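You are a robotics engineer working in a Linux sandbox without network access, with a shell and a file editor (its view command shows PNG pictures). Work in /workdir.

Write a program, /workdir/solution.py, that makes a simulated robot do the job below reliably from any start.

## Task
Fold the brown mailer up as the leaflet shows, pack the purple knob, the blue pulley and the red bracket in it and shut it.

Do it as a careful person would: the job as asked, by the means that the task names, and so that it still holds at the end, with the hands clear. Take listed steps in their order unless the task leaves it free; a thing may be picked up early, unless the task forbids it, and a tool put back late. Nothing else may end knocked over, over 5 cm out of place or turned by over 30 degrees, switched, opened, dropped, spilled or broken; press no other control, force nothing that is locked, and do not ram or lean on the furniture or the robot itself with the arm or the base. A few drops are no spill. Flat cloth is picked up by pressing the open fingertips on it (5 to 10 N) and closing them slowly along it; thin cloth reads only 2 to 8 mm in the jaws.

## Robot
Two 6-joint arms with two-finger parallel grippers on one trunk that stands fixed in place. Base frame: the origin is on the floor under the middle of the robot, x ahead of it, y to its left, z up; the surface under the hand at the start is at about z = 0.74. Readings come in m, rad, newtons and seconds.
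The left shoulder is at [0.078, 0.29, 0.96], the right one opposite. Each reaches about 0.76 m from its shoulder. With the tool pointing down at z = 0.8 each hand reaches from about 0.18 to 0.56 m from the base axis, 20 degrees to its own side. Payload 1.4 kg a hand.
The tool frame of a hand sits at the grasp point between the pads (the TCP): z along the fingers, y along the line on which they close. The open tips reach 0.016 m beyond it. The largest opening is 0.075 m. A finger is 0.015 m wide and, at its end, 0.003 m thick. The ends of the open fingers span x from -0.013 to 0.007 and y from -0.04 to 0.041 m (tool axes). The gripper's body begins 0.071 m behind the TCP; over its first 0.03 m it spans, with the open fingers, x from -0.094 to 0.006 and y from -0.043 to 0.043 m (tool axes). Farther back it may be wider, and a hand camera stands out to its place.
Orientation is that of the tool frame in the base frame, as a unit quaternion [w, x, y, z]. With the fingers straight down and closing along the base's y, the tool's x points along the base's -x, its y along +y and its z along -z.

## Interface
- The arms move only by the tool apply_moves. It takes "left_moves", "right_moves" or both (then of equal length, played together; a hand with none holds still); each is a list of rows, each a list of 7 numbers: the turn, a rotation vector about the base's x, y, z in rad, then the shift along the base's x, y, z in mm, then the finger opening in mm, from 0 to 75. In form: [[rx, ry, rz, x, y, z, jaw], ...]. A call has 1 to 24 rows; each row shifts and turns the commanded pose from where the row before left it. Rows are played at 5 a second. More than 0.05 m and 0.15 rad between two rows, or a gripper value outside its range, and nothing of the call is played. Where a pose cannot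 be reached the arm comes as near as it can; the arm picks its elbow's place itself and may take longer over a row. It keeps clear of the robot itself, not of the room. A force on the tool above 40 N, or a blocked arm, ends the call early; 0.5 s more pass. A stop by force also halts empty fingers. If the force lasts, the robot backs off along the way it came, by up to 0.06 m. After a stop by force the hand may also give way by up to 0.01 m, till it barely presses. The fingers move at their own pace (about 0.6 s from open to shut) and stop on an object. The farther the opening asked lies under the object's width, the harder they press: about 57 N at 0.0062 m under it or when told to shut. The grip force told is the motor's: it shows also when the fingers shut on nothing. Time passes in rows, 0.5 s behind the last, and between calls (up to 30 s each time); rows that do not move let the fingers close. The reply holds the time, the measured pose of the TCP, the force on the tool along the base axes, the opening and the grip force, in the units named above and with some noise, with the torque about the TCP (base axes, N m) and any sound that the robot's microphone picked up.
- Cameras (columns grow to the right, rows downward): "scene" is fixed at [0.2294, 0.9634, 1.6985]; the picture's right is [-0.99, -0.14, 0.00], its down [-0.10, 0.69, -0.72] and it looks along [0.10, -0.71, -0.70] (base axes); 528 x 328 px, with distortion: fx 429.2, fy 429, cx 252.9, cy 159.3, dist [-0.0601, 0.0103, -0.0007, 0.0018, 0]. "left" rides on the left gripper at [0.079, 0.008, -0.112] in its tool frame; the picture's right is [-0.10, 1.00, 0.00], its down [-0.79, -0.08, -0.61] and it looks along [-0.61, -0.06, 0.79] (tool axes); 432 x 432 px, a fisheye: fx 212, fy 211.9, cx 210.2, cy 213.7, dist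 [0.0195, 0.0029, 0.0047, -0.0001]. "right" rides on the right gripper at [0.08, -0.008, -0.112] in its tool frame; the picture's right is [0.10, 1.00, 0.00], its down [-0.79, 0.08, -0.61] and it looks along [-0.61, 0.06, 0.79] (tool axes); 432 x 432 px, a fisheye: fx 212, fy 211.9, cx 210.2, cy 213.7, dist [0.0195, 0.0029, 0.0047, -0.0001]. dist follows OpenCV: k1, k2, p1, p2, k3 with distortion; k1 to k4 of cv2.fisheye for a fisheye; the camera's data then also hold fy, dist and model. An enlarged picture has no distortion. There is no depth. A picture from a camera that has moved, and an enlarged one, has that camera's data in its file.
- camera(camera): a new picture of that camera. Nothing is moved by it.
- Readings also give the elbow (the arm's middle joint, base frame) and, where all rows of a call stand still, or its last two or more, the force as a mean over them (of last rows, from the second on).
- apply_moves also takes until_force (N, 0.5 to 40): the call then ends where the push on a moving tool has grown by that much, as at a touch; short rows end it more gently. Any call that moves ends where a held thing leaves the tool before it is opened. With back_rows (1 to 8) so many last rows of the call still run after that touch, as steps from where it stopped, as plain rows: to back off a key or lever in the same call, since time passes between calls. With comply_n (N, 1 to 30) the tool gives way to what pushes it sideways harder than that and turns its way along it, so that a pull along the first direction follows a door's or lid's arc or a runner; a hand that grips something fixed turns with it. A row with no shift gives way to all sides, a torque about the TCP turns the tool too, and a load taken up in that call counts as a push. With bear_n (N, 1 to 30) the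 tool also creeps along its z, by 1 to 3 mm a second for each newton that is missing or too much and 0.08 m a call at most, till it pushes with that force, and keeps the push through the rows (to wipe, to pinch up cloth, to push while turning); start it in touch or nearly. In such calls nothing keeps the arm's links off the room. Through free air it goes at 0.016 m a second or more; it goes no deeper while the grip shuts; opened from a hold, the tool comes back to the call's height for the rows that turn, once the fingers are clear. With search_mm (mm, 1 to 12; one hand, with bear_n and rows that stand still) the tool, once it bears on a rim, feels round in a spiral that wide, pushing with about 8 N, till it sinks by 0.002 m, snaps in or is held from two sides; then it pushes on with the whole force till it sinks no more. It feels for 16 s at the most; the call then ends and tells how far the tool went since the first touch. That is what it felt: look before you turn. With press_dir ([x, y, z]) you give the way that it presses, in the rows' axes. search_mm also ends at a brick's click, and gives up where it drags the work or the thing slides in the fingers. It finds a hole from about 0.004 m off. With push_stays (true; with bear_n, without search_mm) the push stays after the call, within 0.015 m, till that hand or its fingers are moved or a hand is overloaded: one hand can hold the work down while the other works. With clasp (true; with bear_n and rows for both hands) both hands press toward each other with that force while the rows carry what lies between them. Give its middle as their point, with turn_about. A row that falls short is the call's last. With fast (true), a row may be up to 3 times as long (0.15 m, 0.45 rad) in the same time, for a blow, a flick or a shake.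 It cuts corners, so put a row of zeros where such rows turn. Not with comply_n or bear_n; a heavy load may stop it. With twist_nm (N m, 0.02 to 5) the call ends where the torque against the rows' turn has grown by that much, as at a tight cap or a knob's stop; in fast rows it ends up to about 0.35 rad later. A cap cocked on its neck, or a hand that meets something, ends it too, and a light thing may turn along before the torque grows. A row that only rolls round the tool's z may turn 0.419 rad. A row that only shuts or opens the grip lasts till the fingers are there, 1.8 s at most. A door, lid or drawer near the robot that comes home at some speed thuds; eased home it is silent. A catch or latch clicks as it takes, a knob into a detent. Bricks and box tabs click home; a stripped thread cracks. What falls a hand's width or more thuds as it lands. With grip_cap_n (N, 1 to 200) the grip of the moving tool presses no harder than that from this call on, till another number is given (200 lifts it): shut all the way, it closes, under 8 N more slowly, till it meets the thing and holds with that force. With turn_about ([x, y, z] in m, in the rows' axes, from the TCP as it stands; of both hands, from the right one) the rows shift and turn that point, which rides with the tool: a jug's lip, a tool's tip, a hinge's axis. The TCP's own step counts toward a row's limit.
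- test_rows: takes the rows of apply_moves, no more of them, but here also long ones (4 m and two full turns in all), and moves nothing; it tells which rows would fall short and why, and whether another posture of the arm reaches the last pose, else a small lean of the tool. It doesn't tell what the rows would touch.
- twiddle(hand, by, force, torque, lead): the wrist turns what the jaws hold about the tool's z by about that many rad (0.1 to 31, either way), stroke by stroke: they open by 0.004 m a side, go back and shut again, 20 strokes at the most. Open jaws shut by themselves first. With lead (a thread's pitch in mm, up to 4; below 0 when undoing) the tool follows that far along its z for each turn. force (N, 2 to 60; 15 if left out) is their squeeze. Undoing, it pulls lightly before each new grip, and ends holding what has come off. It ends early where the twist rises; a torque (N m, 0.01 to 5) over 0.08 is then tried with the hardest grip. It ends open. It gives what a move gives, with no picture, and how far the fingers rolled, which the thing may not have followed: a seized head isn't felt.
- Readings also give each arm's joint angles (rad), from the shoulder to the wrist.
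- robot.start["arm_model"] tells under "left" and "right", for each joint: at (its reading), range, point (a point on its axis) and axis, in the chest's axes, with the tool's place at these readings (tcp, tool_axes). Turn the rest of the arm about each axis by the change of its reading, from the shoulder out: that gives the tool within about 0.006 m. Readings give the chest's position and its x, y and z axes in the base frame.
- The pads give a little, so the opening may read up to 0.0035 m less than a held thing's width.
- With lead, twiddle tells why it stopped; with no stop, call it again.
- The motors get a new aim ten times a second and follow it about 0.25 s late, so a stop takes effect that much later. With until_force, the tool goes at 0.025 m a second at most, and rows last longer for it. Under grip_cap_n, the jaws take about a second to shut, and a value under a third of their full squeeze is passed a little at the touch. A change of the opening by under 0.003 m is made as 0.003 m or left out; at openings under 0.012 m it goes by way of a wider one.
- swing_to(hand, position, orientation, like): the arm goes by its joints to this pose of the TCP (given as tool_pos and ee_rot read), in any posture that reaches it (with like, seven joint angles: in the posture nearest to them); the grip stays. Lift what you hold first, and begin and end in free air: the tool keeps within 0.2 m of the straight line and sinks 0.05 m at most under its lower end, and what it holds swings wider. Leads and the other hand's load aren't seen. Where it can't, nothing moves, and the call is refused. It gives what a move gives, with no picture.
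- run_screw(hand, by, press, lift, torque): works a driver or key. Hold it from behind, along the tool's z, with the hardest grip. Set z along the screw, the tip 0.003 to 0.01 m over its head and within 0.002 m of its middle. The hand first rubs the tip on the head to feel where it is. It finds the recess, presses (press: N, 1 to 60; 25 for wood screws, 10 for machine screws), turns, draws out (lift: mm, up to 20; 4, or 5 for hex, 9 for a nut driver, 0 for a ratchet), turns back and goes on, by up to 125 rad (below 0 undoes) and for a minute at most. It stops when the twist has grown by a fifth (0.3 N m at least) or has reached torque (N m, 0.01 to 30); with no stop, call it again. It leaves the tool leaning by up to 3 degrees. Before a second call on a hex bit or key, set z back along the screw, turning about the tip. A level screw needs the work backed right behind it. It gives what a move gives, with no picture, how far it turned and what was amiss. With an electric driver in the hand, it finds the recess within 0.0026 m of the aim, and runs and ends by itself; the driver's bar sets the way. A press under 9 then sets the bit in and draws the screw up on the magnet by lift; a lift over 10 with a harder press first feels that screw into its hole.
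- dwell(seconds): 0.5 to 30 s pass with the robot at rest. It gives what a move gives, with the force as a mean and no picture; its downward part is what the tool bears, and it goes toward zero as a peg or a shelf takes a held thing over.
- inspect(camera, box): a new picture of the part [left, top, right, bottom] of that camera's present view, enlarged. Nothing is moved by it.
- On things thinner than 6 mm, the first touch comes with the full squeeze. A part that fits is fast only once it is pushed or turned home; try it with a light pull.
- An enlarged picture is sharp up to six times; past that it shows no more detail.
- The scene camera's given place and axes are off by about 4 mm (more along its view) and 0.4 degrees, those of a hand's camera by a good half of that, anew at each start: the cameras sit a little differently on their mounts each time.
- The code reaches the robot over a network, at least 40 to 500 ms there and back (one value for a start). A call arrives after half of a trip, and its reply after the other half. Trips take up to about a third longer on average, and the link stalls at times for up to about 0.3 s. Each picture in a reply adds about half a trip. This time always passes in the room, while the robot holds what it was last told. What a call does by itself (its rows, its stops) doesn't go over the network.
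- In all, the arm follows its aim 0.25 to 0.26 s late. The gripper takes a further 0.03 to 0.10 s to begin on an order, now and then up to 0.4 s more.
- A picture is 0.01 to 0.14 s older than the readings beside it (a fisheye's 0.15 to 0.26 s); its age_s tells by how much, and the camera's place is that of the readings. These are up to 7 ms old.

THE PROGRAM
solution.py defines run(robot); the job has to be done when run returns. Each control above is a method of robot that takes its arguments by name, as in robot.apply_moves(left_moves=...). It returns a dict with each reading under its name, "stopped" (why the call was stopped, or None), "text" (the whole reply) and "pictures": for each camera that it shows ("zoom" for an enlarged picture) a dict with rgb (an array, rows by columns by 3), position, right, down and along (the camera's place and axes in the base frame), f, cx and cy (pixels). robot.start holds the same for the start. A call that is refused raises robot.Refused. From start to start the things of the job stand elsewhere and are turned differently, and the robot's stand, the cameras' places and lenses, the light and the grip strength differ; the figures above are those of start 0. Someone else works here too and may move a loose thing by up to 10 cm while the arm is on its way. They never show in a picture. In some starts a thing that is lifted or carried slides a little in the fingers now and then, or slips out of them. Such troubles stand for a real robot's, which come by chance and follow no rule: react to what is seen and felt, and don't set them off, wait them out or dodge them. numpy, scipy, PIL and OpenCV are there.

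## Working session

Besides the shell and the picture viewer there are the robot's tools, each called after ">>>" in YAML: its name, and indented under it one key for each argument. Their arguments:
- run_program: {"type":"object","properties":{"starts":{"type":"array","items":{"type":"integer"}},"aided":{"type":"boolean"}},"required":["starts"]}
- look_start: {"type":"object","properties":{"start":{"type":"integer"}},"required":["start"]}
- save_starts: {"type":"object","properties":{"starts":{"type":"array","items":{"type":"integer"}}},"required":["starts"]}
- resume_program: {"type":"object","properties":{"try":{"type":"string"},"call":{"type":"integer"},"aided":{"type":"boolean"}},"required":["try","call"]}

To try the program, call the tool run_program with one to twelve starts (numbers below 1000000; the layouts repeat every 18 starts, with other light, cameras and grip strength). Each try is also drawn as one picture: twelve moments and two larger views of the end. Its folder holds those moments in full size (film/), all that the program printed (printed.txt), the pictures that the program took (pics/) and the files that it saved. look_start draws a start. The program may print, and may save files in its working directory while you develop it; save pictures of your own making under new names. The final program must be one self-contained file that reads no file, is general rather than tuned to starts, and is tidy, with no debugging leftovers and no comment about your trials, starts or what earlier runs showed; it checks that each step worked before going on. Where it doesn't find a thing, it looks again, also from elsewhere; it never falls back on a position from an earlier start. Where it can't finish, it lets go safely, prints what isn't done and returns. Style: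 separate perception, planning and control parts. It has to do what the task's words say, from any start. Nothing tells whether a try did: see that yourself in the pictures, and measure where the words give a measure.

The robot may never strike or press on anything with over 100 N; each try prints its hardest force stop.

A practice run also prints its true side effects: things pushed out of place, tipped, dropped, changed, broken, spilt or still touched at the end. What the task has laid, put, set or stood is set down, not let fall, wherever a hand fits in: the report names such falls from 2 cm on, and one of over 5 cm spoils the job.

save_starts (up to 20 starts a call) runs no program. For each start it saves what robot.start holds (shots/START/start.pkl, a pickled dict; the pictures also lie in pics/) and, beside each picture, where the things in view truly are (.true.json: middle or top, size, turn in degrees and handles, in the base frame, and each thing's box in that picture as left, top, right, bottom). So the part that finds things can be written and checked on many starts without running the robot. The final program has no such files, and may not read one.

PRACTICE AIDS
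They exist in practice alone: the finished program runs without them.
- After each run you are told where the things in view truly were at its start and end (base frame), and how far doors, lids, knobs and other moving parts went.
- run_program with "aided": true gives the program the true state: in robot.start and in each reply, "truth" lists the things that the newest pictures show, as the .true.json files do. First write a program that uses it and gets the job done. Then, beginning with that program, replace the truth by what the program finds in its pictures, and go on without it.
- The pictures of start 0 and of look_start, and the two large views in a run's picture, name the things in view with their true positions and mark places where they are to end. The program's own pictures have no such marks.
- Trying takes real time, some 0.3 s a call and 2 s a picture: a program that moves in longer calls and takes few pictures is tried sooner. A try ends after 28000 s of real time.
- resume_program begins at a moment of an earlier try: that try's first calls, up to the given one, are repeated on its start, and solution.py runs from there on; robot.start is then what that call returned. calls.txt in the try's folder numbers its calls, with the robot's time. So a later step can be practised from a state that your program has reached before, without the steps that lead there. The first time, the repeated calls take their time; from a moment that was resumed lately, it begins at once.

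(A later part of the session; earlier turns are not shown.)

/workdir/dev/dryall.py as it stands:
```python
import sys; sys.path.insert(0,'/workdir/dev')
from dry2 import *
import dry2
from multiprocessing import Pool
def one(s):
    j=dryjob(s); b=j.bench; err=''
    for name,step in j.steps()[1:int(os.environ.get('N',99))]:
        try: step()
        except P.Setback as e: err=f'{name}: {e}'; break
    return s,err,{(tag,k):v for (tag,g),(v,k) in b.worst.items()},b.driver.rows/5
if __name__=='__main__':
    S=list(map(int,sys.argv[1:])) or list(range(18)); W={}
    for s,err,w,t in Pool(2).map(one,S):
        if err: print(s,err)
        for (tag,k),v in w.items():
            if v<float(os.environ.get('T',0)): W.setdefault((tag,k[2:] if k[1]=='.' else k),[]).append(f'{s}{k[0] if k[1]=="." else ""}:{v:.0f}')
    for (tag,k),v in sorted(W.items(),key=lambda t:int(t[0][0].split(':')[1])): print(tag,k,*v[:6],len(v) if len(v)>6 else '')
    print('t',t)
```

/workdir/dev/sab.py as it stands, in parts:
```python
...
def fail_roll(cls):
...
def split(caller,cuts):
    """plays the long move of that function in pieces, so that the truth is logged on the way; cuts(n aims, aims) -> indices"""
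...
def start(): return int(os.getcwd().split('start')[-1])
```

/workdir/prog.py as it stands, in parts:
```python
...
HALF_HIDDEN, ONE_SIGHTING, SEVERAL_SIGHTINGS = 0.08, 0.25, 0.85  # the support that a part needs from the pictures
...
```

```bash
cd /workdir; T=-1 python3 dev/dryall.py 2>&1 | cut -c1-150 | awk '{print $1,$2,$3}' | grep -v -E "pry_wing|pick|grip|set_down|put_aside|put_in" | head -30; cp prog.py dev/prog_085.py; cat > solution.py <<'E'
import sys; sys.path[:0]=['/workdir','/workdir/dev']
def run(robot):
    import har,sab,prog as P
    s=sab.start()
    if s==206: sab.fail_roll(P.FirstSideWall)
    if s==207: sab.fail_roll(P.SecondSideWall)
    if s%2: sab.split('lower',lambda n,b:[n-2])
    if s in (206,207): sab.split('raise_curled_flap',lambda n,b:range(1,n))
    har.go(robot)
E
python3 -c "
import random; random.seed(85); print([18*random.randrange(100,55000)+l for l in (0,1,3,5,6,10,12,14,15,17)])"
```

```text
multiprocessing.pool.RemoteTraceback:  
"""  
Traceback (most recent
result = (True,
~~~~^^^^^^^^^^^^^^^  
return list(map(*args)) 
File "/workdir/dev/dryall.py", line
try: step() 
~~~~^^  
File "/workdir/prog.py", line
self.porter.clear_the_way()  
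~~~~~~~~~~~~~~~~~~~~~~~~~^^  
File "/workdir/prog.py", line
~~~~~~~~~~~~~~^^^^^^  
File "/workdir/prog.py", line
File "/workdir/prog.py", line
seen = self.sight(part,
TypeError: dryjob.<locals>.<lambda>() takes
"""  
  
The above exception
  
Traceback (most recent
File "/workdir/dev/dryall.py", line
for s,err,w,t in
~~~~~~~~~~~^^^^^^^  
return self._map_async(func, iterable,
[237240, 829081, 727347, 969251, 128148, 380314, 228378, 264308, 545883, 918809]
```

```bash
cd /workdir; grep -n "sight" dev/dry2.py dev/dryall.py | cut -c1-200; sed -i -E 's/(\.sight *= *lambda [a-z_]+, *[a-z_]+, *[a-z_]+, *[a-z_]+):/\1,*more:/' dev/dry2.py dev/dryall.py;  T=-1 python3 dev/dryall.py 2>&1 | cut -c1-250 | tail -30
```

```text
dev/dry2.py:103:    P.Porter.sight=lambda self,part,hand,within:self.bench.parts[part.name]
pry_wing:1651 lean 15r:-4 
pry_wing:1662 lean 12r:-5 15r:-10 
pry_wing:1667 lean 12r:-6 15r:-13 
pry_wing:1670 lean 12r:-6 15r:-10 
pry_wing:1670 gear 15r:-14 
pick:2115 plat 16r:-5 
grip:2133 plat 15l:-12 16r:-5 
grip:2134 gear 2r:-9 13r:-4 
grip:2134 plat 15l:-9 
grip:2138 gear 2r:-9 
grip:2138 plat 15l:-6 
set_down:2147 gear 2r:-5 13r:-3 
set_down:2151 gear 2r:-9 13r:-1 
put_aside:2175 plat 3r:-3 15l:-8 
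put_in:2197 gear 2r:-2 13r:-3 
t 673.6
```

>>> run_program:
  starts: [206,207,237240,829081,727347,969251,128148,380314,228378,264308,545883,918809]
  aided: true

```text
start 206: the program ran to its end; ended at 770 s after 562 calls; force stops 1, the hardest at 40 N; side effects: none; picture: runs/085_start206/film.png
truly, at the start (base frame, m): brown mailer middle [0.262, -0.045, 0.741], turned -78.0 degrees; purple knob middle [0.536, 0.225, 0.75], turned -166.0 degrees; brown mailer inside top [0.266, -0.044, 0.743], turned -78.0 degrees; blue pulley middle [0.521, -0.147, 0.75], turned -118.0 degrees; red bracket middle [0.489, -0.226, 0.75], turned -36.0 degrees; brown mailer right back ear middle [0.376, -0.145, 0.741], turned to 0.0 degrees (shut 90.0, open 0.0); brown mailer right wall top middle [0.297, -0.201, 0.741], turned to 0.0 degrees (shut 90.0, open 0.0); brown mailer right outer wall middle [0.29, -0.17, 0.741], turned to 0.0 degrees (shut 90.0, open 0.0); brown mailer right inner wall middle [0.303, -0.232, 0.741], turned to 0.0 degrees (shut 90.0, open 0.0); brown mailer right lid wing middle [0.462, -0.112, 0.741], turned to 0.0 degrees (shut 90.0, open 0.0); brown mailer left back ear middle [0.323, 0.094, 0.741], turned to 0.0 degrees (shut 90.0, open 0.0); brown mailer back wall middle [0.351, -0.025, 0.741], turned to -0.0 degrees (shut 90.0, open 0.0); spool pinion middle [0.426, -0.346, 0.774], turned -90.0 degrees; brown mailer right front ear middle [0.201, -0.184, 0.741], turned to -0.0 degrees (shut 90.0, open 0.0); crank middle [0.356, -0.36, 0.766], turned 90.0 degrees; brown mailer left wall top middle [0.228, 0.111, 0.741], turned to 0.0 degrees (shut 90.0, open 0.0)
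truly, at the end (base frame, m): brown mailer left wall top middle [0.363, 0.068, 0.8], turned to 80.5 degrees (shut 90.0, open 0.0); brown mailer right wall top middle [0.379, -0.122, 0.8], turned to 81.3 degrees (shut 90.0, open 0.0); brown mailer left lid wing middle [0.363, 0.06, 0.776], turned to 90.1 degrees (shut 90.0, open 0.0); brown mailer right lid wing middle [0.378, -0.112, 0.776], turned to 92.9 degrees (shut 90.0, open 0.0); brown mailer left inner wall middle [0.363, 0.064, 0.772], turned to 98.7 degrees (shut 90.0, open 0.0); brown mailer left outer wall middle [0.363, 0.071, 0.771], turned to 89.6 degrees (shut 90.0, open 0.0); brown mailer right outer wall middle [0.379, -0.125, 0.771], turned to 89.6 degrees (shut 90.0, open 0.0); brown mailer right inner wall middle [0.378, -0.118, 0.772], turned to 97.9 degrees (shut 90.0, open 0.0); brown mailer lid middle [0.371, -0.027, 0.797], turned to 90.9 degrees (shut 90.0, open 0.0); brown mailer front wall middle [0.309, -0.032, 0.77], turned to 89.1 degrees (shut 90.0, open 0.0); brown mailer tuck flap middle [0.312, -0.032, 0.769], turned to 88.6 degrees (shut 90.0, open 0.0); brown mailer back wall middle [0.431, -0.022, 0.771], turned to 91.3 degrees (shut 90.0, open 0.0); crank middle [0.356, -0.36, 0.766], turned 90.0 degrees; spool pinion middle [0.426, -0.346, 0.774], turned -90.0 degrees; crank gear middle [0.426, -0.416, 0.783], turned -90.0 degrees; gear holder middle [0.393, -0.421, 0.747], turned -90.0 degrees
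truly, parts that move: brown mailer right back ear turns from 90 (shut) to 0 (open) degrees: 0 at the start, -35.8 to 156.3 on the way, 89.6 at the end; brown mailer right wall top turns from 90 (shut) to 0 (open) degrees: 0 at the start, -0.6 to 98.3 on the way, 81.3 at the end; brown mailer right outer wall turns from 90 (shut) to 0 (open) degrees: 0 at the start, 0 to 90.5 on the way, 89.6 at the end; brown mailer right inner wall turns from 90 (shut) to 0 (open) degrees: 0 at the start, -0.4 to 111.6 on the way, 97.9 at the end; brown mailer right lid wing turns from 90 (shut) to 0 (open) degrees: 0 at the start, -20 to 157.8 on the way, 92.9 at the end; brown mailer left back ear turns from 90 (shut) to 0 (open) degrees: 0 at the start, -35.8 to 168 on the way, 89.6 at the end; brown mailer back wall turns from 90 (shut) to 0 (open) degrees: -0 at the start, -0 to 150 on the way, 91.3 at the end; brown mailer right front ear turns from 90 (shut) to 0 (open) degrees: -0 at the start, -0 to 164.6 on the way, 89.5 at the end
While folding the first side: stopped in row 6 (left hand): the force on the tool passed its limit at 40 N (the readings are from after the stop); the commanded pose is now the measured one
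While folding the first side: the right inner wall does not turn down
t 769.4 calls 562 cpu 30

start 207: the program ran to its end; ended at 801 s after 519 calls; force stops 0; side effects: none; picture: runs/085_start207/film.png
truly, at the start (base frame, m): brown mailer middle [0.329, 0.055, 0.741], turned -113.0 degrees; purple knob middle [0.509, 0.237, 0.75], turned 167.0 degrees; brown mailer inside top [0.333, 0.053, 0.743], turned -113.0 degrees; blue pulley middle [0.555, -0.232, 0.75], turned -51.0 degrees; red bracket middle [0.389, -0.203, 0.75], turned 54.0 degrees; spacer tube middle [0.406, -0.452, 0.763], turned -90.0 degrees; bearing plate middle [0.32, -0.42, 0.744], turned -90.0 degrees; gearbox base middle [0.435, -0.62, 0.778], turned -90.0 degrees; spacer tube middle [0.406, -0.4, 0.763], turned -90.0 degrees; double gear middle [0.476, -0.448, 0.774], turned -90.0 degrees; brown mailer front wall middle [0.246, 0.091, 0.741], turned to 0.0 degrees (shut 90.0, open 0.0); brown mailer left front ear middle [0.296, 0.203, 0.741], turned to -0.0 degrees (shut 90.0, open 0.0); crank gear middle [0.476, -0.366, 0.783], turned -90.0 degrees; gear holder middle [0.443, -0.371, 0.747], turned -90.0 degrees; brown mailer left outer wall middle [0.38, 0.172, 0.741], turned to 0.0 degrees (shut 90.0, open 0.0); brown mailer right front ear middle [0.199, -0.022, 0.741], turned to -0.0 degrees (shut 90.0, open 0.0)
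truly, at the end (base frame, m): brown mailer right wall top middle [0.37, -0.052, 0.8], turned to 80.5 degrees (shut 90.0, open 0.0); brown mailer left wall top middle [0.39, 0.137, 0.8], turned to 81.5 degrees (shut 90.0, open 0.0); brown mailer right lid wing middle [0.371, -0.044, 0.776], turned to 91.3 degrees (shut 90.0, open 0.0); brown mailer left lid wing middle [0.389, 0.128, 0.776], turned to 93.3 degrees (shut 90.0, open 0.0); brown mailer right inner wall middle [0.37, -0.049, 0.772], turned to 98.7 degrees (shut 90.0, open 0.0); brown mailer right outer wall middle [0.37, -0.056, 0.771], turned to 89.6 degrees (shut 90.0, open 0.0); brown mailer left outer wall middle [0.39, 0.14, 0.771], turned to 89.6 degrees (shut 90.0, open 0.0); brown mailer left inner wall middle [0.39, 0.133, 0.772], turned to 97.7 degrees (shut 90.0, open 0.0); brown mailer lid middle [0.38, 0.042, 0.797], turned to 91.1 degrees (shut 90.0, open 0.0); brown mailer front wall middle [0.319, 0.049, 0.77], turned to 89.4 degrees (shut 90.0, open 0.0); brown mailer back wall middle [0.441, 0.036, 0.771], turned to 91.0 degrees (shut 90.0, open 0.0); crank middle [0.406, -0.31, 0.766], turned 90.0 degrees; spool pinion middle [0.476, -0.296, 0.774], turned -90.0 degrees; red hex driver middle [0.535, 0.434, 0.818], turned -90.0 degrees; crank gear middle [0.476, -0.366, 0.783], turned -90.0 degrees; gear holder middle [0.443, -0.371, 0.747], turned -90.0 degrees
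truly, parts that move: brown mailer front wall turns from 90 (shut) to 0 (open) degrees: 0 at the start, 0 to 90 on the way, 89.4 at the end; brown mailer left front ear turns from 90 (shut) to 0 (open) degrees: -0 at the start, -0 to 165.2 on the way, 89.5 at the end; brown mailer left outer wall turns from 90 (shut) to 0 (open) degrees: 0 at the start, 0 to 90.4 on the way, 89.6 at the end; brown mailer right front ear turns from 90 (shut) to 0 (open) degrees: -0 at the start, -0 to 161.7 on the way, 89.5 at the end; brown mailer right back ear turns from 90 (shut) to 0 (open) degrees: 0 at the start, -21.9 to 164.2 on the way, 89.6 at the end; brown mailer left wall top turns from 90 (shut) to 0 (open) degrees: 0 at the start, 0 to 98 on the way, 81.5 at the end; brown mailer left inner wall turns from 90 (shut) to 0 (open) degrees: 0 at the start, 0 to 112.5 on the way, 97.7 at the end; brown mailer right outer wall turns from 90 (shut) to 0 (open) degrees: 0 at the start, 0 to 90.4 on the way, 89.6 at the end
While folding the second side: the right inner wall does not turn down
t 799.8 calls 519 cpu 25

start 237240: the program ran to its end; ended at 853 s after 485 calls; force stops 0; side effects: none; picture: runs/085_start237240/film.png
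truly, at the start (base frame, m): brown mailer middle [0.273, 0.05, 0.741], turned -111.0 degrees; purple knob middle [0.479, 0.291, 0.75], turned 9.0 degrees; brown mailer inside top [0.277, 0.049, 0.743], turned -111.0 degrees; blue pulley middle [0.318, -0.201, 0.75], turned -165.0 degrees; red bracket middle [0.453, -0.226, 0.75], turned -50.0 degrees; brown mailer left outer wall middle [0.32, 0.169, 0.741], turned to 0.0 degrees (shut 90.0, open 0.0); brown mailer left wall top middle [0.332, 0.199, 0.741], turned to 0.0 degrees (shut 90.0, open 0.0); brown mailer left back ear middle [0.401, 0.132, 0.741], turned to 0.0 degrees (shut 90.0, open 0.0); brown mailer left front ear middle [0.235, 0.197, 0.741], turned to -0.0 degrees (shut 90.0, open 0.0); brown mailer left inner wall middle [0.343, 0.229, 0.741], turned to 0.0 degrees (shut 90.0, open 0.0); spacer tube middle [0.356, -0.452, 0.763], turned -90.0 degrees; brown mailer back wall middle [0.358, 0.017, 0.741], turned to -0.0 degrees (shut 90.0, open 0.0); bearing plate middle [0.27, -0.42, 0.744], turned -90.0 degrees; brown mailer front wall middle [0.189, 0.083, 0.741], turned to 0.0 degrees (shut 90.0, open 0.0); spacer tube middle [0.356, -0.4, 0.763], turned -90.0 degrees; double gear middle [0.426, -0.448, 0.774], turned -90.0 degrees
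truly, at the end (base frame, m): brown mailer right wall top middle [0.365, -0.056, 0.8], turned to 80.4 degrees (shut 90.0, open 0.0); brown mailer left wall top middle [0.381, 0.134, 0.8], turned to 82.3 degrees (shut 90.0, open 0.0); brown mailer right lid wing middle [0.365, -0.048, 0.776], turned to 89.6 degrees (shut 90.0, open 0.0); brown mailer right inner wall middle [0.365, -0.052, 0.772], turned to 98.8 degrees (shut 90.0, open 0.0); brown mailer right outer wall middle [0.365, -0.059, 0.771], turned to 89.6 degrees (shut 90.0, open 0.0); brown mailer left lid wing middle [0.38, 0.125, 0.776], turned to 93.2 degrees (shut 90.0, open 0.0); brown mailer left outer wall middle [0.381, 0.137, 0.771], turned to 89.6 degrees (shut 90.0, open 0.0); brown mailer left inner wall middle [0.381, 0.13, 0.772], turned to 97.0 degrees (shut 90.0, open 0.0); brown mailer lid middle [0.373, 0.039, 0.797], turned to 90.9 degrees (shut 90.0, open 0.0); brown mailer front wall middle [0.311, 0.044, 0.77], turned to 89.1 degrees (shut 90.0, open 0.0); brown mailer tuck flap middle [0.314, 0.044, 0.769], turned to 88.6 degrees (shut 90.0, open 0.0); brown mailer back wall middle [0.434, 0.034, 0.771], turned to 91.3 degrees (shut 90.0, open 0.0); crank middle [0.356, -0.31, 0.766], turned 90.0 degrees; spool pinion middle [0.426, -0.296, 0.774], turned -90.0 degrees; red hex driver middle [0.485, 0.434, 0.818], turned -90.0 degrees; crank gear middle [0.426, -0.366, 0.783], turned -90.0 degrees
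truly, parts that move: brown mailer left outer wall turns from 90 (shut) to 0 (open) degrees: 0 at the start, 0 to 90.4 on the way, 89.6 at the end; brown mailer left wall top turns from 90 (shut) to 0 (open) degrees: 0 at the start, 0 to 98.2 on the way, 82.3 at the end; brown mailer left back ear turns from 90 (shut) to 0 (open) degrees: 0 at the start, -27.8 to 154.5 on the way, 89.6 at the end; brown mailer left front ear turns from 90 (shut) to 0 (open) degrees: -0 at the start, -0 to 157.6 on the way, 89.5 at the end; brown mailer left inner wall turns from 90 (shut) to 0 (open) degrees: 0 at the start, 0 to 110.1 on the way, 97 at the end; brown mailer back wall turns from 90 (shut) to 0 (open) degrees: -0 at the start, -0 to 147.7 on the way, 91.3 at the end; brown mailer front wall turns from 90 (shut) to 0 (open) degrees: 0 at the start, 0 to 89.7 on the way, 89.1 at the end; brown mailer right back ear turns from 90 (shut) to 0 (open) degrees: 0 at the start, -27.8 to 161.2 on the way, 89.6 at the end
t 851.6 calls 485 cpu 23

start 829081: the program ran to its end; ended at 693 s after 486 calls; force stops 0; side effects: none; picture: runs/085_start829081/film.png
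truly, at the start (base frame, m): brown mailer middle [0.35, -0.034, 0.741], turned -103.0 degrees; purple knob middle [0.526, 0.186, 0.75], turned -100.0 degrees; brown mailer inside top [0.354, -0.035, 0.743], turned -103.0 degrees; blue pulley middle [0.433, -0.296, 0.75], turned -69.0 degrees; red bracket middle [0.284, -0.303, 0.75], turned 160.0 degrees; brown mailer left front ear middle [0.291, 0.106, 0.741], turned to -0.0 degrees (shut 90.0, open 0.0); brown mailer left outer wall middle [0.379, 0.09, 0.741], turned to 0.0 degrees (shut 90.0, open 0.0); brown mailer left wall top middle [0.387, 0.122, 0.741], turned to 0.0 degrees (shut 90.0, open 0.0); brown mailer left inner wall middle [0.394, 0.153, 0.741], turned to 0.0 degrees (shut 90.0, open 0.0); brown mailer front wall middle [0.262, -0.013, 0.741], turned to 0.0 degrees (shut 90.0, open 0.0); brown mailer left back ear middle [0.465, 0.065, 0.741], turned to 0.0 degrees (shut 90.0, open 0.0); brown mailer back wall middle [0.438, -0.055, 0.741], turned to -0.0 degrees (shut 90.0, open 0.0); brown mailer right inner wall middle [0.306, -0.22, 0.741], turned to 0.0 degrees (shut 90.0, open 0.0); brown mailer right wall top middle [0.314, -0.189, 0.741], turned to 0.0 degrees (shut 90.0, open 0.0); brown mailer right outer wall middle [0.321, -0.158, 0.741], turned to 0.0 degrees (shut 90.0, open 0.0); crank middle [0.356, -0.41, 0.766], turned 90.0 degrees
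truly, at the end (base frame, m): brown mailer left wall top middle [0.35, 0.044, 0.8], turned to 80.5 degrees (shut 90.0, open 0.0); brown mailer right wall top middle [0.366, -0.145, 0.8], turned to 81.3 degrees (shut 90.0, open 0.0); brown mailer left lid wing middle [0.351, 0.035, 0.776], turned to 92.2 degrees (shut 90.0, open 0.0); brown mailer left inner wall middle [0.35, 0.041, 0.772], turned to 98.6 degrees (shut 90.0, open 0.0); brown mailer left outer wall middle [0.35, 0.048, 0.771], turned to 89.6 degrees (shut 90.0, open 0.0); brown mailer right lid wing middle [0.365, -0.136, 0.776], turned to 94.1 degrees (shut 90.0, open 0.0); brown mailer right outer wall middle [0.366, -0.149, 0.771], turned to 89.6 degrees (shut 90.0, open 0.0); brown mailer right inner wall middle [0.366, -0.142, 0.772], turned to 98.0 degrees (shut 90.0, open 0.0); brown mailer lid middle [0.358, -0.05, 0.797], turned to 91.0 degrees (shut 90.0, open 0.0); brown mailer front wall middle [0.296, -0.056, 0.77], turned to 89.2 degrees (shut 90.0, open 0.0); brown mailer tuck flap middle [0.299, -0.055, 0.769], turned to 88.6 degrees (shut 90.0, open 0.0); brown mailer back wall middle [0.419, -0.045, 0.771], turned to 91.2 degrees (shut 90.0, open 0.0); crank middle [0.356, -0.41, 0.766], turned 90.0 degrees; spool pinion middle [0.426, -0.396, 0.774], turned -90.0 degrees; red hex driver middle [0.485, 0.334, 0.818], turned -90.0 degrees; crank gear middle [0.426, -0.466, 0.783], turned -90.0 degrees
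truly, parts that move: brown mailer left front ear turns from 90 (shut) to 0 (open) degrees: -0 at the start, -0.2 to 164.4 on the way, 89.5 at the end; brown mailer left outer wall turns from 90 (shut) to 0 (open) degrees: 0 at the start, 0 to 90.4 on the way, 89.6 at the end; brown mailer left wall top turns from 90 (shut) to 0 (open) degrees: 0 at the start, 0 to 99 on the way, 80.5 at the end; brown mailer left inner wall turns from 90 (shut) to 0 (open) degrees: 0 at the start, 0 to 110.8 on the way, 98.6 at the end; brown mailer front wall turns from 90 (shut) to 0 (open) degrees: 0 at the start, 0 to 89.5 on the way, 89.2 at the end; brown mailer left back ear turns from 90 (shut) to 0 (open) degrees: 0 at the start, -39.7 to 164.4 on the way, 89.6 at the end; brown mailer back wall turns from 90 (shut) to 0 (open) degrees: -0 at the start, -0 to 150.9 on the way, 91.2 at the end; brown mailer right inner wall turns from 90 (shut) to 0 (open) degrees: 0 at the start, 0 to 111.4 on the way, 98 at the end
t 693.1 calls 486 cpu 21

start 727347: the program ran to its end; ended at 708 s after 495 calls; force stops 0; side effects: none; picture: runs/085_start727347/film.png
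truly, at the start (base frame, m): brown mailer middle [0.389, 0.052, 0.741], turned -107.0 degrees; purple knob middle [0.637, 0.262, 0.75], turned 110.0 degrees; brown mailer inside top [0.393, 0.051, 0.743], turned -107.0 degrees; blue pulley middle [0.462, -0.197, 0.75], turned -128.0 degrees; red bracket middle [0.375, -0.236, 0.75], turned -28.0 degrees; brown mailer front wall middle [0.303, 0.078, 0.741], turned to 0.0 degrees (shut 90.0, open 0.0); brown mailer left front ear middle [0.339, 0.195, 0.741], turned to -0.0 degrees (shut 90.0, open 0.0); brown mailer left outer wall middle [0.426, 0.174, 0.741], turned to 0.0 degrees (shut 90.0, open 0.0); brown mailer right inner wall middle [0.335, -0.131, 0.741], turned to 0.0 degrees (shut 90.0, open 0.0); brown mailer right wall top middle [0.344, -0.101, 0.741], turned to 0.0 degrees (shut 90.0, open 0.0); brown mailer right front ear middle [0.269, -0.039, 0.741], turned to -0.0 degrees (shut 90.0, open 0.0); brown mailer left wall top middle [0.435, 0.205, 0.741], turned to 0.0 degrees (shut 90.0, open 0.0); brown mailer right outer wall middle [0.353, -0.07, 0.741], turned to 0.0 degrees (shut 90.0, open 0.0); brown mailer left inner wall middle [0.444, 0.236, 0.741], turned to 0.0 degrees (shut 90.0, open 0.0); brown mailer back wall middle [0.476, 0.026, 0.741], turned to -0.0 degrees (shut 90.0, open 0.0); brown mailer left back ear middle [0.51, 0.144, 0.741], turned to 0.0 degrees (shut 90.0, open 0.0)
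truly, at the end (base frame, m): brown mailer left wall top middle [0.351, 0.073, 0.8], turned to 80.5 degrees (shut 90.0, open 0.0); brown mailer right wall top middle [0.362, -0.118, 0.8], turned to 82.2 degrees (shut 90.0, open 0.0); brown mailer left lid wing middle [0.352, 0.064, 0.776], turned to 91.8 degrees (shut 90.0, open 0.0); brown mailer left inner wall middle [0.351, 0.069, 0.772], turned to 98.7 degrees (shut 90.0, open 0.0); brown mailer left outer wall middle [0.351, 0.076, 0.771], turned to 89.6 degrees (shut 90.0, open 0.0); brown mailer right lid wing middle [0.362, -0.109, 0.776], turned to 92.3 degrees (shut 90.0, open 0.0); brown mailer right outer wall middle [0.362, -0.121, 0.771], turned to 89.6 degrees (shut 90.0, open 0.0); brown mailer right inner wall middle [0.362, -0.114, 0.772], turned to 97.1 degrees (shut 90.0, open 0.0); brown mailer lid middle [0.357, -0.022, 0.797], turned to 91.1 degrees (shut 90.0, open 0.0); brown mailer front wall middle [0.295, -0.026, 0.77], turned to 89.3 degrees (shut 90.0, open 0.0); brown mailer tuck flap middle [0.298, -0.026, 0.769], turned to 88.5 degrees (shut 90.0, open 0.0); brown mailer back wall middle [0.418, -0.019, 0.771], turned to 91.1 degrees (shut 90.0, open 0.0); crank middle [0.456, -0.36, 0.766], turned 90.0 degrees; spool pinion middle [0.526, -0.346, 0.774], turned -90.0 degrees; crank gear middle [0.526, -0.416, 0.783], turned -90.0 degrees; spacer tube middle [0.456, -0.45, 0.763], turned -90.0 degrees
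truly, parts that move: brown mailer front wall turns from 90 (shut) to 0 (open) degrees: 0 at the start, 0 to 91.2 on the way, 89.3 at the end; brown mailer left front ear turns from 90 (shut) to 0 (open) degrees: -0 at the start, -0 to 163.3 on the way, 89.5 at the end; brown mailer left outer wall turns from 90 (shut) to 0 (open) degrees: 0 at the start, 0 to 90.5 on the way, 89.6 at the end; brown mailer right inner wall turns from 90 (shut) to 0 (open) degrees: 0 at the start, 0 to 109 on the way, 97.1 at the end; brown mailer right wall top turns from 90 (shut) to 0 (open) degrees: 0 at the start, 0 to 98.3 on the way, 82.2 at the end; brown mailer right front ear turns from 90 (shut) to 0 (open) degrees: -0 at the start, -0 to 170.2 on the way, 89.5 at the end; brown mailer left wall top turns from 90 (shut) to 0 (open) degrees: 0 at the start, 0 to 98.9 on the way, 80.5 at the end; brown mailer right outer wall turns from 90 (shut) to 0 (open) degrees: 0 at the start, 0 to 90.4 on the way, 89.6 at the end
t 708.0 calls 495 cpu 22

start 969251: the program ran to its end; ended at 841 s after 487 calls; force stops 0; side effects: none; picture: runs/085_start969251/film.png
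truly, at the start (base frame, m): brown mailer middle [0.279, -0.103, 0.741], turned -83.0 degrees; purple knob middle [0.529, 0.101, 0.75], turned -85.0 degrees; brown mailer inside top [0.283, -0.102, 0.743], turned -83.0 degrees; blue pulley middle [0.413, -0.35, 0.75], turned 91.0 degrees; red bracket middle [0.512, -0.269, 0.75], turned 156.0 degrees; brown mailer left outer wall middle [0.264, 0.024, 0.741], turned to 0.0 degrees (shut 90.0, open 0.0); brown mailer left wall top middle [0.26, 0.056, 0.741], turned to 0.0 degrees (shut 90.0, open 0.0); brown mailer left inner wall middle [0.256, 0.088, 0.741], turned to 0.0 degrees (shut 90.0, open 0.0); brown mailer left back ear middle [0.353, 0.029, 0.741], turned to 0.0 degrees (shut 90.0, open 0.0); brown mailer left front ear middle [0.176, 0.008, 0.741], turned to -0.0 degrees (shut 90.0, open 0.0); brown mailer back wall middle [0.369, -0.092, 0.741], turned to -0.0 degrees (shut 90.0, open 0.0); brown mailer front wall middle [0.189, -0.113, 0.741], turned to 0.0 degrees (shut 90.0, open 0.0); brown mailer right outer wall middle [0.294, -0.229, 0.741], turned to 0.0 degrees (shut 90.0, open 0.0); brown mailer right wall top middle [0.297, -0.261, 0.741], turned to 0.0 degrees (shut 90.0, open 0.0); brown mailer right inner wall middle [0.301, -0.293, 0.741], turned to 0.0 degrees (shut 90.0, open 0.0); brown mailer left lid wing middle [0.446, 0.026, 0.741], turned to 0.0 degrees (shut 90.0, open 0.0)
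truly, at the end (base frame, m): brown mailer left wall top middle [0.351, 0.037, 0.8], turned to 80.5 degrees (shut 90.0, open 0.0); brown mailer right wall top middle [0.365, -0.153, 0.8], turned to 82.2 degrees (shut 90.0, open 0.0); brown mailer left lid wing middle [0.352, 0.028, 0.776], turned to 92.7 degrees (shut 90.0, open 0.0); brown mailer right lid wing middle [0.364, -0.144, 0.776], turned to 92.1 degrees (shut 90.0, open 0.0); brown mailer left inner wall middle [0.352, 0.033, 0.772], turned to 98.7 degrees (shut 90.0, open 0.0); brown mailer left outer wall middle [0.351, 0.04, 0.771], turned to 89.6 degrees (shut 90.0, open 0.0); brown mailer right outer wall middle [0.365, -0.156, 0.771], turned to 89.6 degrees (shut 90.0, open 0.0); brown mailer right inner wall middle [0.365, -0.149, 0.772], turned to 97.0 degrees (shut 90.0, open 0.0); brown mailer lid middle [0.359, -0.058, 0.797], turned to 91.0 degrees (shut 90.0, open 0.0); brown mailer front wall middle [0.297, -0.062, 0.77], turned to 89.3 degrees (shut 90.0, open 0.0); brown mailer back wall middle [0.419, -0.054, 0.771], turned to 91.1 degrees (shut 90.0, open 0.0); red hex driver middle [0.535, 0.284, 0.818], turned -90.0 degrees; crank middle [0.406, -0.46, 0.766], turned 90.0 degrees; spool pinion middle [0.476, -0.446, 0.774], turned -90.0 degrees; tool stand middle [0.503, 0.33, 0.763], turned -90.0 degrees; crank gear middle [0.476, -0.516, 0.783], turned -90.0 degrees
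truly, parts that move: brown mailer left outer wall turns from 90 (shut) to 0 (open) degrees: 0 at the start, 0 to 90.4 on the way, 89.6 at the end; brown mailer left wall top turns from 90 (shut) to 0 (open) degrees: 0 at the start, 0 to 99.1 on the way, 80.5 at the end; brown mailer left inner wall turns from 90 (shut) to 0 (open) degrees: 0 at the start, 0 to 111.4 on the way, 98.7 at the end; brown mailer left back ear turns from 90 (shut) to 0 (open) degrees: 0 at the start, -26.4 to 166.7 on the way, 89.6 at the end; brown mailer left front ear turns from 90 (shut) to 0 (open) degrees: -0 at the start, -0 to 161.7 on the way, 89.5 at the end; brown mailer back wall turns from 90 (shut) to 0 (open) degrees: -0 at the start, -0 to 147.1 on the way, 91.1 at the end; brown mailer front wall turns from 90 (shut) to 0 (open) degrees: 0 at the start, 0 to 89.7 on the way, 89.3 at the end; brown mailer right outer wall turns from 90 (shut) to 0 (open) degrees: 0 at the start, 0 to 90.4 on the way, 89.6 at the end
t 839.4 calls 487 cpu 21

start 128148: the program ran to its end; ended at 778 s after 502 calls; force stops 0; side effects: none; picture: runs/085_start128148/film.png
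truly, at the start (base frame, m): brown mailer middle [0.303, 0.069, 0.741], turned -89.0 degrees; purple knob middle [0.469, 0.276, 0.75], turned -79.0 degrees; brown mailer inside top [0.307, 0.069, 0.743], turned -89.0 degrees; blue pulley middle [0.396, -0.212, 0.75], turned -71.0 degrees; red bracket middle [0.497, -0.188, 0.75], turned -152.0 degrees; brown mailer right inner wall middle [0.304, -0.123, 0.741], turned to 0.0 degrees (shut 90.0, open 0.0); brown mailer right wall top middle [0.304, -0.091, 0.741], turned to 0.0 degrees (shut 90.0, open 0.0); brown mailer right back ear middle [0.393, -0.053, 0.741], turned to 0.0 degrees (shut 90.0, open 0.0); crank middle [0.406, -0.31, 0.766], turned 90.0 degrees; brown mailer right outer wall middle [0.304, -0.059, 0.741], turned to 0.0 degrees (shut 90.0, open 0.0); spool pinion middle [0.476, -0.296, 0.774], turned -90.0 degrees; brown mailer left outer wall middle [0.302, 0.196, 0.741], turned to 0.0 degrees (shut 90.0, open 0.0); brown mailer left wall top middle [0.301, 0.229, 0.741], turned to 0.0 degrees (shut 90.0, open 0.0); brown mailer right lid wing middle [0.484, -0.038, 0.741], turned to 0.0 degrees (shut 90.0, open 0.0); brown mailer left front ear middle [0.212, 0.19, 0.741], turned to -0.0 degrees (shut 90.0, open 0.0); brown mailer left back ear middle [0.391, 0.192, 0.741], turned to 0.0 degrees (shut 90.0, open 0.0)
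truly, at the end (base frame, m): brown mailer left wall top middle [0.343, 0.13, 0.8], turned to 80.6 degrees (shut 90.0, open 0.0); brown mailer right wall top middle [0.353, -0.061, 0.8], turned to 82.1 degrees (shut 90.0, open 0.0); brown mailer left lid wing middle [0.344, 0.121, 0.776], turned to 91.2 degrees (shut 90.0, open 0.0); brown mailer right lid wing middle [0.353, -0.051, 0.776], turned to 93.4 degrees (shut 90.0, open 0.0); brown mailer left inner wall middle [0.343, 0.126, 0.772], turned to 98.5 degrees (shut 90.0, open 0.0); brown mailer left outer wall middle [0.343, 0.133, 0.771], turned to 89.6 degrees (shut 90.0, open 0.0); brown mailer right outer wall middle [0.353, -0.064, 0.771], turned to 89.6 degrees (shut 90.0, open 0.0); brown mailer right inner wall middle [0.353, -0.057, 0.772], turned to 97.1 degrees (shut 90.0, open 0.0); brown mailer lid middle [0.349, 0.035, 0.797], turned to 91.0 degrees (shut 90.0, open 0.0); brown mailer front wall middle [0.286, 0.031, 0.77], turned to 89.3 degrees (shut 90.0, open 0.0); brown mailer tuck flap middle [0.29, 0.031, 0.769], turned to 88.5 degrees (shut 90.0, open 0.0); brown mailer back wall middle [0.409, 0.038, 0.771], turned to 91.1 degrees (shut 90.0, open 0.0); crank middle [0.406, -0.31, 0.766], turned 90.0 degrees; spool pinion middle [0.476, -0.296, 0.774], turned -90.0 degrees; crank gear middle [0.476, -0.366, 0.783], turned -90.0 degrees; spacer tube middle [0.406, -0.4, 0.763], turned -90.0 degrees
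truly, parts that move: brown mailer right inner wall turns from 90 (shut) to 0 (open) degrees: 0 at the start, 0 to 111.6 on the way, 97.1 at the end; brown mailer right wall top turns from 90 (shut) to 0 (open) degrees: 0 at the start, 0 to 98.6 on the way, 82.1 at the end; brown mailer right back ear turns from 90 (shut) to 0 (open) degrees: 0 at the start, -43.2 to 153.4 on the way, 89.6 at the end; brown mailer right outer wall turns from 90 (shut) to 0 (open) degrees: 0 at the start, 0 to 90.4 on the way, 89.6 at the end; brown mailer left outer wall turns from 90 (shut) to 0 (open) degrees: 0 at the start, 0 to 90.3 on the way, 89.6 at the end; brown mailer left wall top turns from 90 (shut) to 0 (open) degrees: 0 at the start, 0 to 98.1 on the way, 80.6 at the end; brown mailer right lid wing turns from 90 (shut) to 0 (open) degrees: 0 at the start, -19.8 to 157.8 on the way, 93.4 at the end; brown mailer left front ear turns from 90 (shut) to 0 (open) degrees: -0 at the start, -0 to 159.9 on the way, 89.5 at the end
t 777.4 calls 502 cpu 21

start 380314: the program ran to its end; ended at 784 s after 499 calls; force stops 0; side effects: none; picture: runs/085_start380314/film.png
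truly, at the start (base frame, m): brown mailer middle [0.277, 0.174, 0.741], turned -85.0 degrees; purple knob middle [0.405, 0.378, 0.75], turned -165.0 degrees; brown mailer inside top [0.281, 0.174, 0.743], turned -85.0 degrees; blue pulley middle [0.563, -0.014, 0.75], turned 131.0 degrees; red bracket middle [0.371, -0.174, 0.75], turned 1.0 degrees; brown mailer right inner wall middle [0.292, -0.017, 0.741], turned to 0.0 degrees (shut 90.0, open 0.0); brown mailer right wall top middle [0.29, 0.015, 0.741], turned to 0.0 degrees (shut 90.0, open 0.0); brown mailer left outer wall middle [0.266, 0.301, 0.741], turned to 0.0 degrees (shut 90.0, open 0.0); brown mailer left back ear middle [0.356, 0.303, 0.741], turned to 0.0 degrees (shut 90.0, open 0.0); brown mailer right outer wall middle [0.287, 0.047, 0.741], turned to 0.0 degrees (shut 90.0, open 0.0); brown mailer back wall middle [0.367, 0.181, 0.741], turned to -0.0 degrees (shut 90.0, open 0.0); brown mailer left wall top middle [0.264, 0.333, 0.741], turned to 0.0 degrees (shut 90.0, open 0.0); brown mailer right front ear middle [0.198, 0.045, 0.741], turned to -0.0 degrees (shut 90.0, open 0.0); brown mailer left inner wall middle [0.261, 0.365, 0.741], turned to 0.0 degrees (shut 90.0, open 0.0); brown mailer left front ear middle [0.178, 0.289, 0.741], turned to -0.0 degrees (shut 90.0, open 0.0); brown mailer right back ear middle [0.375, 0.059, 0.741], turned to 0.0 degrees (shut 90.0, open 0.0)
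truly, at the end (base frame, m): brown mailer left wall top middle [0.351, 0.154, 0.8], turned to 80.5 degrees (shut 90.0, open 0.0); brown mailer right wall top middle [0.367, -0.036, 0.8], turned to 81.1 degrees (shut 90.0, open 0.0); brown mailer left lid wing middle [0.352, 0.145, 0.776], turned to 92.6 degrees (shut 90.0, open 0.0); brown mailer left inner wall middle [0.352, 0.15, 0.772], turned to 98.7 degrees (shut 90.0, open 0.0); brown mailer left outer wall middle [0.351, 0.157, 0.771], turned to 89.6 degrees (shut 90.0, open 0.0); brown mailer right lid wing middle [0.367, -0.026, 0.776], turned to 94.3 degrees (shut 90.0, open 0.0); brown mailer right outer wall middle [0.368, -0.039, 0.771], turned to 89.6 degrees (shut 90.0, open 0.0); brown mailer right inner wall middle [0.367, -0.032, 0.772], turned to 98.1 degrees (shut 90.0, open 0.0); brown mailer lid middle [0.36, 0.059, 0.797], turned to 91.4 degrees (shut 90.0, open 0.0); brown mailer front wall middle [0.298, 0.054, 0.77], turned to 89.4 degrees (shut 90.0, open 0.0); brown mailer tuck flap middle [0.301, 0.054, 0.769], turned to 88.2 degrees (shut 90.0, open 0.0); brown mailer back wall middle [0.42, 0.064, 0.771], turned to 90.8 degrees (shut 90.0, open 0.0); crank middle [0.356, -0.26, 0.766], turned 90.0 degrees; spool pinion middle [0.426, -0.246, 0.774], turned -90.0 degrees; crank gear middle [0.426, -0.316, 0.783], turned -90.0 degrees; gear holder middle [0.393, -0.321, 0.747], turned -90.0 degrees
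truly, parts that move: brown mailer right inner wall turns from 90 (shut) to 0 (open) degrees: 0 at the start, 0 to 111.5 on the way, 98.1 at the end; brown mailer right wall top turns from 90 (shut) to 0 (open) degrees: 0 at the start, 0 to 99.1 on the way, 81.1 at the end; brown mailer left outer wall turns from 90 (shut) to 0 (open) degrees: 0 at the start, 0 to 90.5 on the way, 89.6 at the end; brown mailer left back ear turns from 90 (shut) to 0 (open) degrees: 0 at the start, -38.3 to 165.5 on the way, 89.6 at the end; brown mailer right outer wall turns from 90 (shut) to 0 (open) degrees: 0 at the start, 0 to 90.4 on the way, 89.6 at the end; brown mailer back wall turns from 90 (shut) to 0 (open) degrees: -0 at the start, -0 to 150.5 on the way, 90.8 at the end; brown mailer left wall top turns from 90 (shut) to 0 (open) degrees: 0 at the start, 0 to 98.5 on the way, 80.5 at the end; brown mailer right front ear turns from 90 (shut) to 0 (open) degrees: -0 at the start, -0 to 170.9 on the way, 89.6 at the end
t 782.9 calls 499 cpu 23

start 228378: the program ran to its end; ended at 705 s after 469 calls; force stops 0; side effects: none; picture: runs/085_start228378/film.png
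truly, at the start (base frame, m): brown mailer middle [0.355, -0.009, 0.741], turned -53.0 degrees; purple knob middle [0.619, 0.214, 0.75], turned -129.0 degrees; brown mailer inside top [0.358, -0.007, 0.743], turned -53.0 degrees; blue pulley middle [0.28, -0.224, 0.75], turned 66.0 degrees; red bracket middle [0.534, -0.237, 0.75], turned -96.0 degrees; brown mailer left outer wall middle [0.279, 0.093, 0.741], turned to 0.0 degrees (shut 90.0, open 0.0); brown mailer left back ear middle [0.354, 0.142, 0.741], turned to 0.0 degrees (shut 90.0, open 0.0); brown mailer left wall top middle [0.26, 0.119, 0.741], turned to 0.0 degrees (shut 90.0, open 0.0); brown mailer left inner wall middle [0.241, 0.145, 0.741], turned to 0.0 degrees (shut 90.0, open 0.0); brown mailer back wall middle [0.428, 0.045, 0.741], turned to -0.0 degrees (shut 90.0, open 0.0); brown mailer left front ear middle [0.21, 0.036, 0.741], turned to -0.0 degrees (shut 90.0, open 0.0); brown mailer left lid wing middle [0.435, 0.186, 0.741], turned to 0.0 degrees (shut 90.0, open 0.0); brown mailer front wall middle [0.283, -0.063, 0.741], turned to 0.0 degrees (shut 90.0, open 0.0); brown mailer right front ear middle [0.356, -0.16, 0.741], turned to -0.0 degrees (shut 90.0, open 0.0); brown mailer lid middle [0.499, 0.098, 0.741], turned to -0.0 degrees (shut 90.0, open 0.0); crank middle [0.356, -0.36, 0.766], turned 90.0 degrees
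truly, at the end (base frame, m): brown mailer left wall top middle [0.362, 0.054, 0.8], turned to 80.6 degrees (shut 90.0, open 0.0); brown mailer right wall top middle [0.376, -0.136, 0.8], turned to 82.4 degrees (shut 90.0, open 0.0); brown mailer left lid wing middle [0.363, 0.045, 0.776], turned to 91.7 degrees (shut 90.0, open 0.0); brown mailer left inner wall middle [0.363, 0.05, 0.772], turned to 98.6 degrees (shut 90.0, open 0.0); brown mailer left outer wall middle [0.362, 0.057, 0.771], turned to 89.6 degrees (shut 90.0, open 0.0); brown mailer right lid wing middle [0.375, -0.126, 0.776], turned to 95.4 degrees (shut 90.0, open 0.0); brown mailer right outer wall middle [0.376, -0.139, 0.771], turned to 89.6 degrees (shut 90.0, open 0.0); brown mailer right inner wall middle [0.376, -0.132, 0.772], turned to 96.9 degrees (shut 90.0, open 0.0); brown mailer lid middle [0.369, -0.041, 0.797], turned to 90.9 degrees (shut 90.0, open 0.0); brown mailer front wall middle [0.307, -0.046, 0.77], turned to 89.1 degrees (shut 90.0, open 0.0); brown mailer back wall middle [0.43, -0.037, 0.771], turned to 91.3 degrees (shut 90.0, open 0.0); crank middle [0.356, -0.36, 0.766], turned 90.0 degrees; spool pinion middle [0.426, -0.346, 0.774], turned -90.0 degrees; crank gear middle [0.426, -0.416, 0.783], turned -90.0 degrees; gear holder middle [0.393, -0.421, 0.747], turned -90.0 degrees; spacer tube middle [0.356, -0.45, 0.763], turned -90.0 degrees
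truly, parts that move: brown mailer left outer wall turns from 90 (shut) to 0 (open) degrees: 0 at the start, 0 to 90.4 on the way, 89.6 at the end; brown mailer left back ear turns from 90 (shut) to 0 (open) degrees: 0 at the start, -32.2 to 161.8 on the way, 89.6 at the end; brown mailer left wall top turns from 90 (shut) to 0 (open) degrees: 0 at the start, 0 to 98.4 on the way, 80.6 at the end; brown mailer left inner wall turns from 90 (shut) to 0 (open) degrees: 0 at the start, 0 to 110.1 on the way, 98.6 at the end; brown mailer back wall turns from 90 (shut) to 0 (open) degrees: -0 at the start, -0 to 149.1 on the way, 91.3 at the end; brown mailer left front ear turns from 90 (shut) to 0 (open) degrees: -0 at the start, -0 to 165.2 on the way, 89.5 at the end; brown mailer left lid wing turns from 90 (shut) to 0 (open) degrees: 0 at the start, 0 to 155.5 on the way, 91.7 at the end; brown mailer front wall turns from 90 (shut) to 0 (open) degrees: 0 at the start, 0 to 89.6 on the way, 89.1 at the end
t 704.3 calls 469 cpu 21

start 264308: the program ran to its end; ended at 827 s after 494 calls; force stops 0; side effects: none; picture: runs/085_start264308/film.png
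truly, at the start (base frame, m): brown mailer middle [0.327, 0.102, 0.741], turned -98.0 degrees; purple knob middle [0.488, 0.296, 0.75], turned -76.0 degrees; brown mailer inside top [0.331, 0.101, 0.743], turned -98.0 degrees; blue pulley middle [0.379, -0.214, 0.75], turned 84.0 degrees; red bracket middle [0.459, -0.208, 0.75], turned 30.0 degrees; brown mailer left outer wall middle [0.345, 0.228, 0.741], turned to 0.0 degrees (shut 90.0, open 0.0); brown mailer left wall top middle [0.35, 0.26, 0.741], turned to 0.0 degrees (shut 90.0, open 0.0); brown mailer left back ear middle [0.433, 0.21, 0.741], turned to 0.0 degrees (shut 90.0, open 0.0); brown mailer left front ear middle [0.256, 0.235, 0.741], turned to -0.0 degrees (shut 90.0, open 0.0); brown mailer left inner wall middle [0.354, 0.291, 0.741], turned to 0.0 degrees (shut 90.0, open 0.0); brown mailer back wall middle [0.416, 0.088, 0.741], turned to -0.0 degrees (shut 90.0, open 0.0); brown mailer front wall middle [0.237, 0.115, 0.741], turned to 0.0 degrees (shut 90.0, open 0.0); bearing plate middle [0.32, -0.42, 0.744], turned -90.0 degrees; brown mailer left lid wing middle [0.521, 0.183, 0.741], turned to 0.0 degrees (shut 90.0, open 0.0); spacer tube middle [0.406, -0.452, 0.763], turned -90.0 degrees; brown mailer lid middle [0.504, 0.076, 0.741], turned to -0.0 degrees (shut 90.0, open 0.0)
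truly, at the end (base frame, m): brown mailer left wall top middle [0.347, 0.128, 0.8], turned to 80.4 degrees (shut 90.0, open 0.0); brown mailer right wall top middle [0.362, -0.061, 0.8], turned to 81.7 degrees (shut 90.0, open 0.0); brown mailer left lid wing middle [0.347, 0.119, 0.776], turned to 93.2 degrees (shut 90.0, open 0.0); brown mailer left inner wall middle [0.347, 0.124, 0.772], turned to 98.8 degrees (shut 90.0, open 0.0); brown mailer left outer wall middle [0.346, 0.132, 0.771], turned to 89.6 degrees (shut 90.0, open 0.0); brown mailer right lid wing middle [0.362, -0.051, 0.776], turned to 96.3 degrees (shut 90.0, open 0.0); brown mailer right outer wall middle [0.363, -0.065, 0.771], turned to 89.6 degrees (shut 90.0, open 0.0); brown mailer right inner wall middle [0.362, -0.058, 0.772], turned to 97.5 degrees (shut 90.0, open 0.0); brown mailer lid middle [0.355, 0.033, 0.797], turned to 91.2 degrees (shut 90.0, open 0.0); brown mailer front wall middle [0.293, 0.028, 0.77], turned to 89.4 degrees (shut 90.0, open 0.0); brown mailer tuck flap middle [0.296, 0.029, 0.769], turned to 88.3 degrees (shut 90.0, open 0.0); brown mailer back wall middle [0.415, 0.038, 0.771], turned to 91.0 degrees (shut 90.0, open 0.0); crank middle [0.406, -0.31, 0.766], turned 90.0 degrees; spool pinion middle [0.476, -0.296, 0.774], turned -90.0 degrees; crank gear middle [0.476, -0.366, 0.783], turned -90.0 degrees; spacer tube middle [0.406, -0.4, 0.763], turned -90.0 degrees
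truly, parts that move: brown mailer left outer wall turns from 90 (shut) to 0 (open) degrees: 0 at the start, 0 to 90.6 on the way, 89.6 at the end; brown mailer left wall top turns from 90 (shut) to 0 (open) degrees: 0 at the start, 0 to 98.7 on the way, 80.4 at the end; brown mailer left back ear turns from 90 (shut) to 0 (open) degrees: 0 at the start, -30.4 to 164.1 on the way, 89.6 at the end; brown mailer left front ear turns from 90 (shut) to 0 (open) degrees: -0 at the start, -0 to 167 on the way, 89.5 at the end; brown mailer left inner wall turns from 90 (shut) to 0 (open) degrees: 0 at the start, 0 to 105.3 on the way, 98.8 at the end; brown mailer back wall turns from 90 (shut) to 0 (open) degrees: -0 at the start, -0 to 148.6 on the way, 91 at the end; brown mailer front wall turns from 90 (shut) to 0 (open) degrees: 0 at the start, 0 to 90.1 on the way, 89.4 at the end; brown mailer left lid wing turns from 90 (shut) to 0 (open) degrees: 0 at the start, 0 to 157.6 on the way, 93.2 at the end
t 826.0 calls 494 cpu 21

start 545883: the program ran to its end; ended at 798 s after 525 calls; force stops 0; side effects: none; picture: runs/085_start545883/film.png
truly, at the start (base frame, m): brown mailer middle [0.252, 0.252, 0.741], turned -72.0 degrees; purple knob middle [0.203, 0.532, 0.75], turned 65.0 degrees; brown mailer inside top [0.256, 0.253, 0.743], turned -72.0 degrees; blue pulley middle [0.42, 0.09, 0.75], turned 65.0 degrees; red bracket middle [0.35, -0.079, 0.75], turned 15.0 degrees; brown mailer right inner wall middle [0.31, 0.069, 0.741], turned to 0.0 degrees (shut 90.0, open 0.0); brown mailer right wall top middle [0.301, 0.1, 0.741], turned to 0.0 degrees (shut 90.0, open 0.0); brown mailer right outer wall middle [0.291,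 0.13, 0.741], turned to 0.0 degrees (shut 90.0, open 0.0); brown mailer right front ear middle [0.204, 0.108, 0.741], turned to -0.0 degrees (shut 90.0, open 0.0); brown mailer left back ear middle [0.3, 0.396, 0.741], turned to 0.0 degrees (shut 90.0, open 0.0); brown mailer left outer wall middle [0.213, 0.373, 0.741], turned to 0.0 degrees (shut 90.0, open 0.0); brown mailer right back ear middle [0.374, 0.163, 0.741], turned to 0.0 degrees (shut 90.0, open 0.0); brown mailer left wall top middle [0.203, 0.404, 0.741], turned to 0.0 degrees (shut 90.0, open 0.0); brown mailer left inner wall middle [0.194, 0.435, 0.741], turned to 0.0 degrees (shut 90.0, open 0.0); brown mailer left lid wing middle [0.391, 0.41, 0.741], turned to 0.0 degrees (shut 90.0, open 0.0); brown mailer back wall middle [0.338, 0.279, 0.741], turned to -0.0 degrees (shut 90.0, open 0.0)
truly, at the end (base frame, m): brown mailer left wall top middle [0.366, 0.143, 0.8], turned to 80.5 degrees (shut 90.0, open 0.0); brown mailer right wall top middle [0.379, -0.047, 0.8], turned to 81.6 degrees (shut 90.0, open 0.0); brown mailer left lid wing middle [0.367, 0.134, 0.776], turned to 91.3 degrees (shut 90.0, open 0.0); brown mailer right lid wing middle [0.378, -0.039, 0.776], turned to 89.0 degrees (shut 90.0, open 0.0); brown mailer left inner wall middle [0.367, 0.139, 0.772], turned to 98.7 degrees (shut 90.0, open 0.0); brown mailer left outer wall middle [0.366, 0.146, 0.771], turned to 89.6 degrees (shut 90.0, open 0.0); brown mailer right outer wall middle [0.379, -0.05, 0.771], turned to 89.6 degrees (shut 90.0, open 0.0); brown mailer right inner wall middle [0.379, -0.043, 0.772], turned to 97.6 degrees (shut 90.0, open 0.0); brown mailer lid middle [0.373, 0.048, 0.797], turned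 to 91.1 degrees (shut 90.0, open 0.0); brown mailer front wall middle [0.311, 0.044, 0.77], turned to 89.3 degrees (shut 90.0, open 0.0); brown mailer tuck flap middle [0.314, 0.044, 0.769], turned to 88.4 degrees (shut 90.0, open 0.0); brown mailer back wall middle [0.434, 0.052, 0.771], turned to 91.1 degrees (shut 90.0, open 0.0); crank middle [0.512, 0.003, 0.765], turned 114.0 degrees; bearing plate middle [0.523, -0.141, 0.744], turned -45.0 degrees; spacer tube middle [0.57, -0.066, 0.763], turned -45.0 degrees; spool pinion middle [0.546, 0.057, 0.774], turned -45.0 degrees
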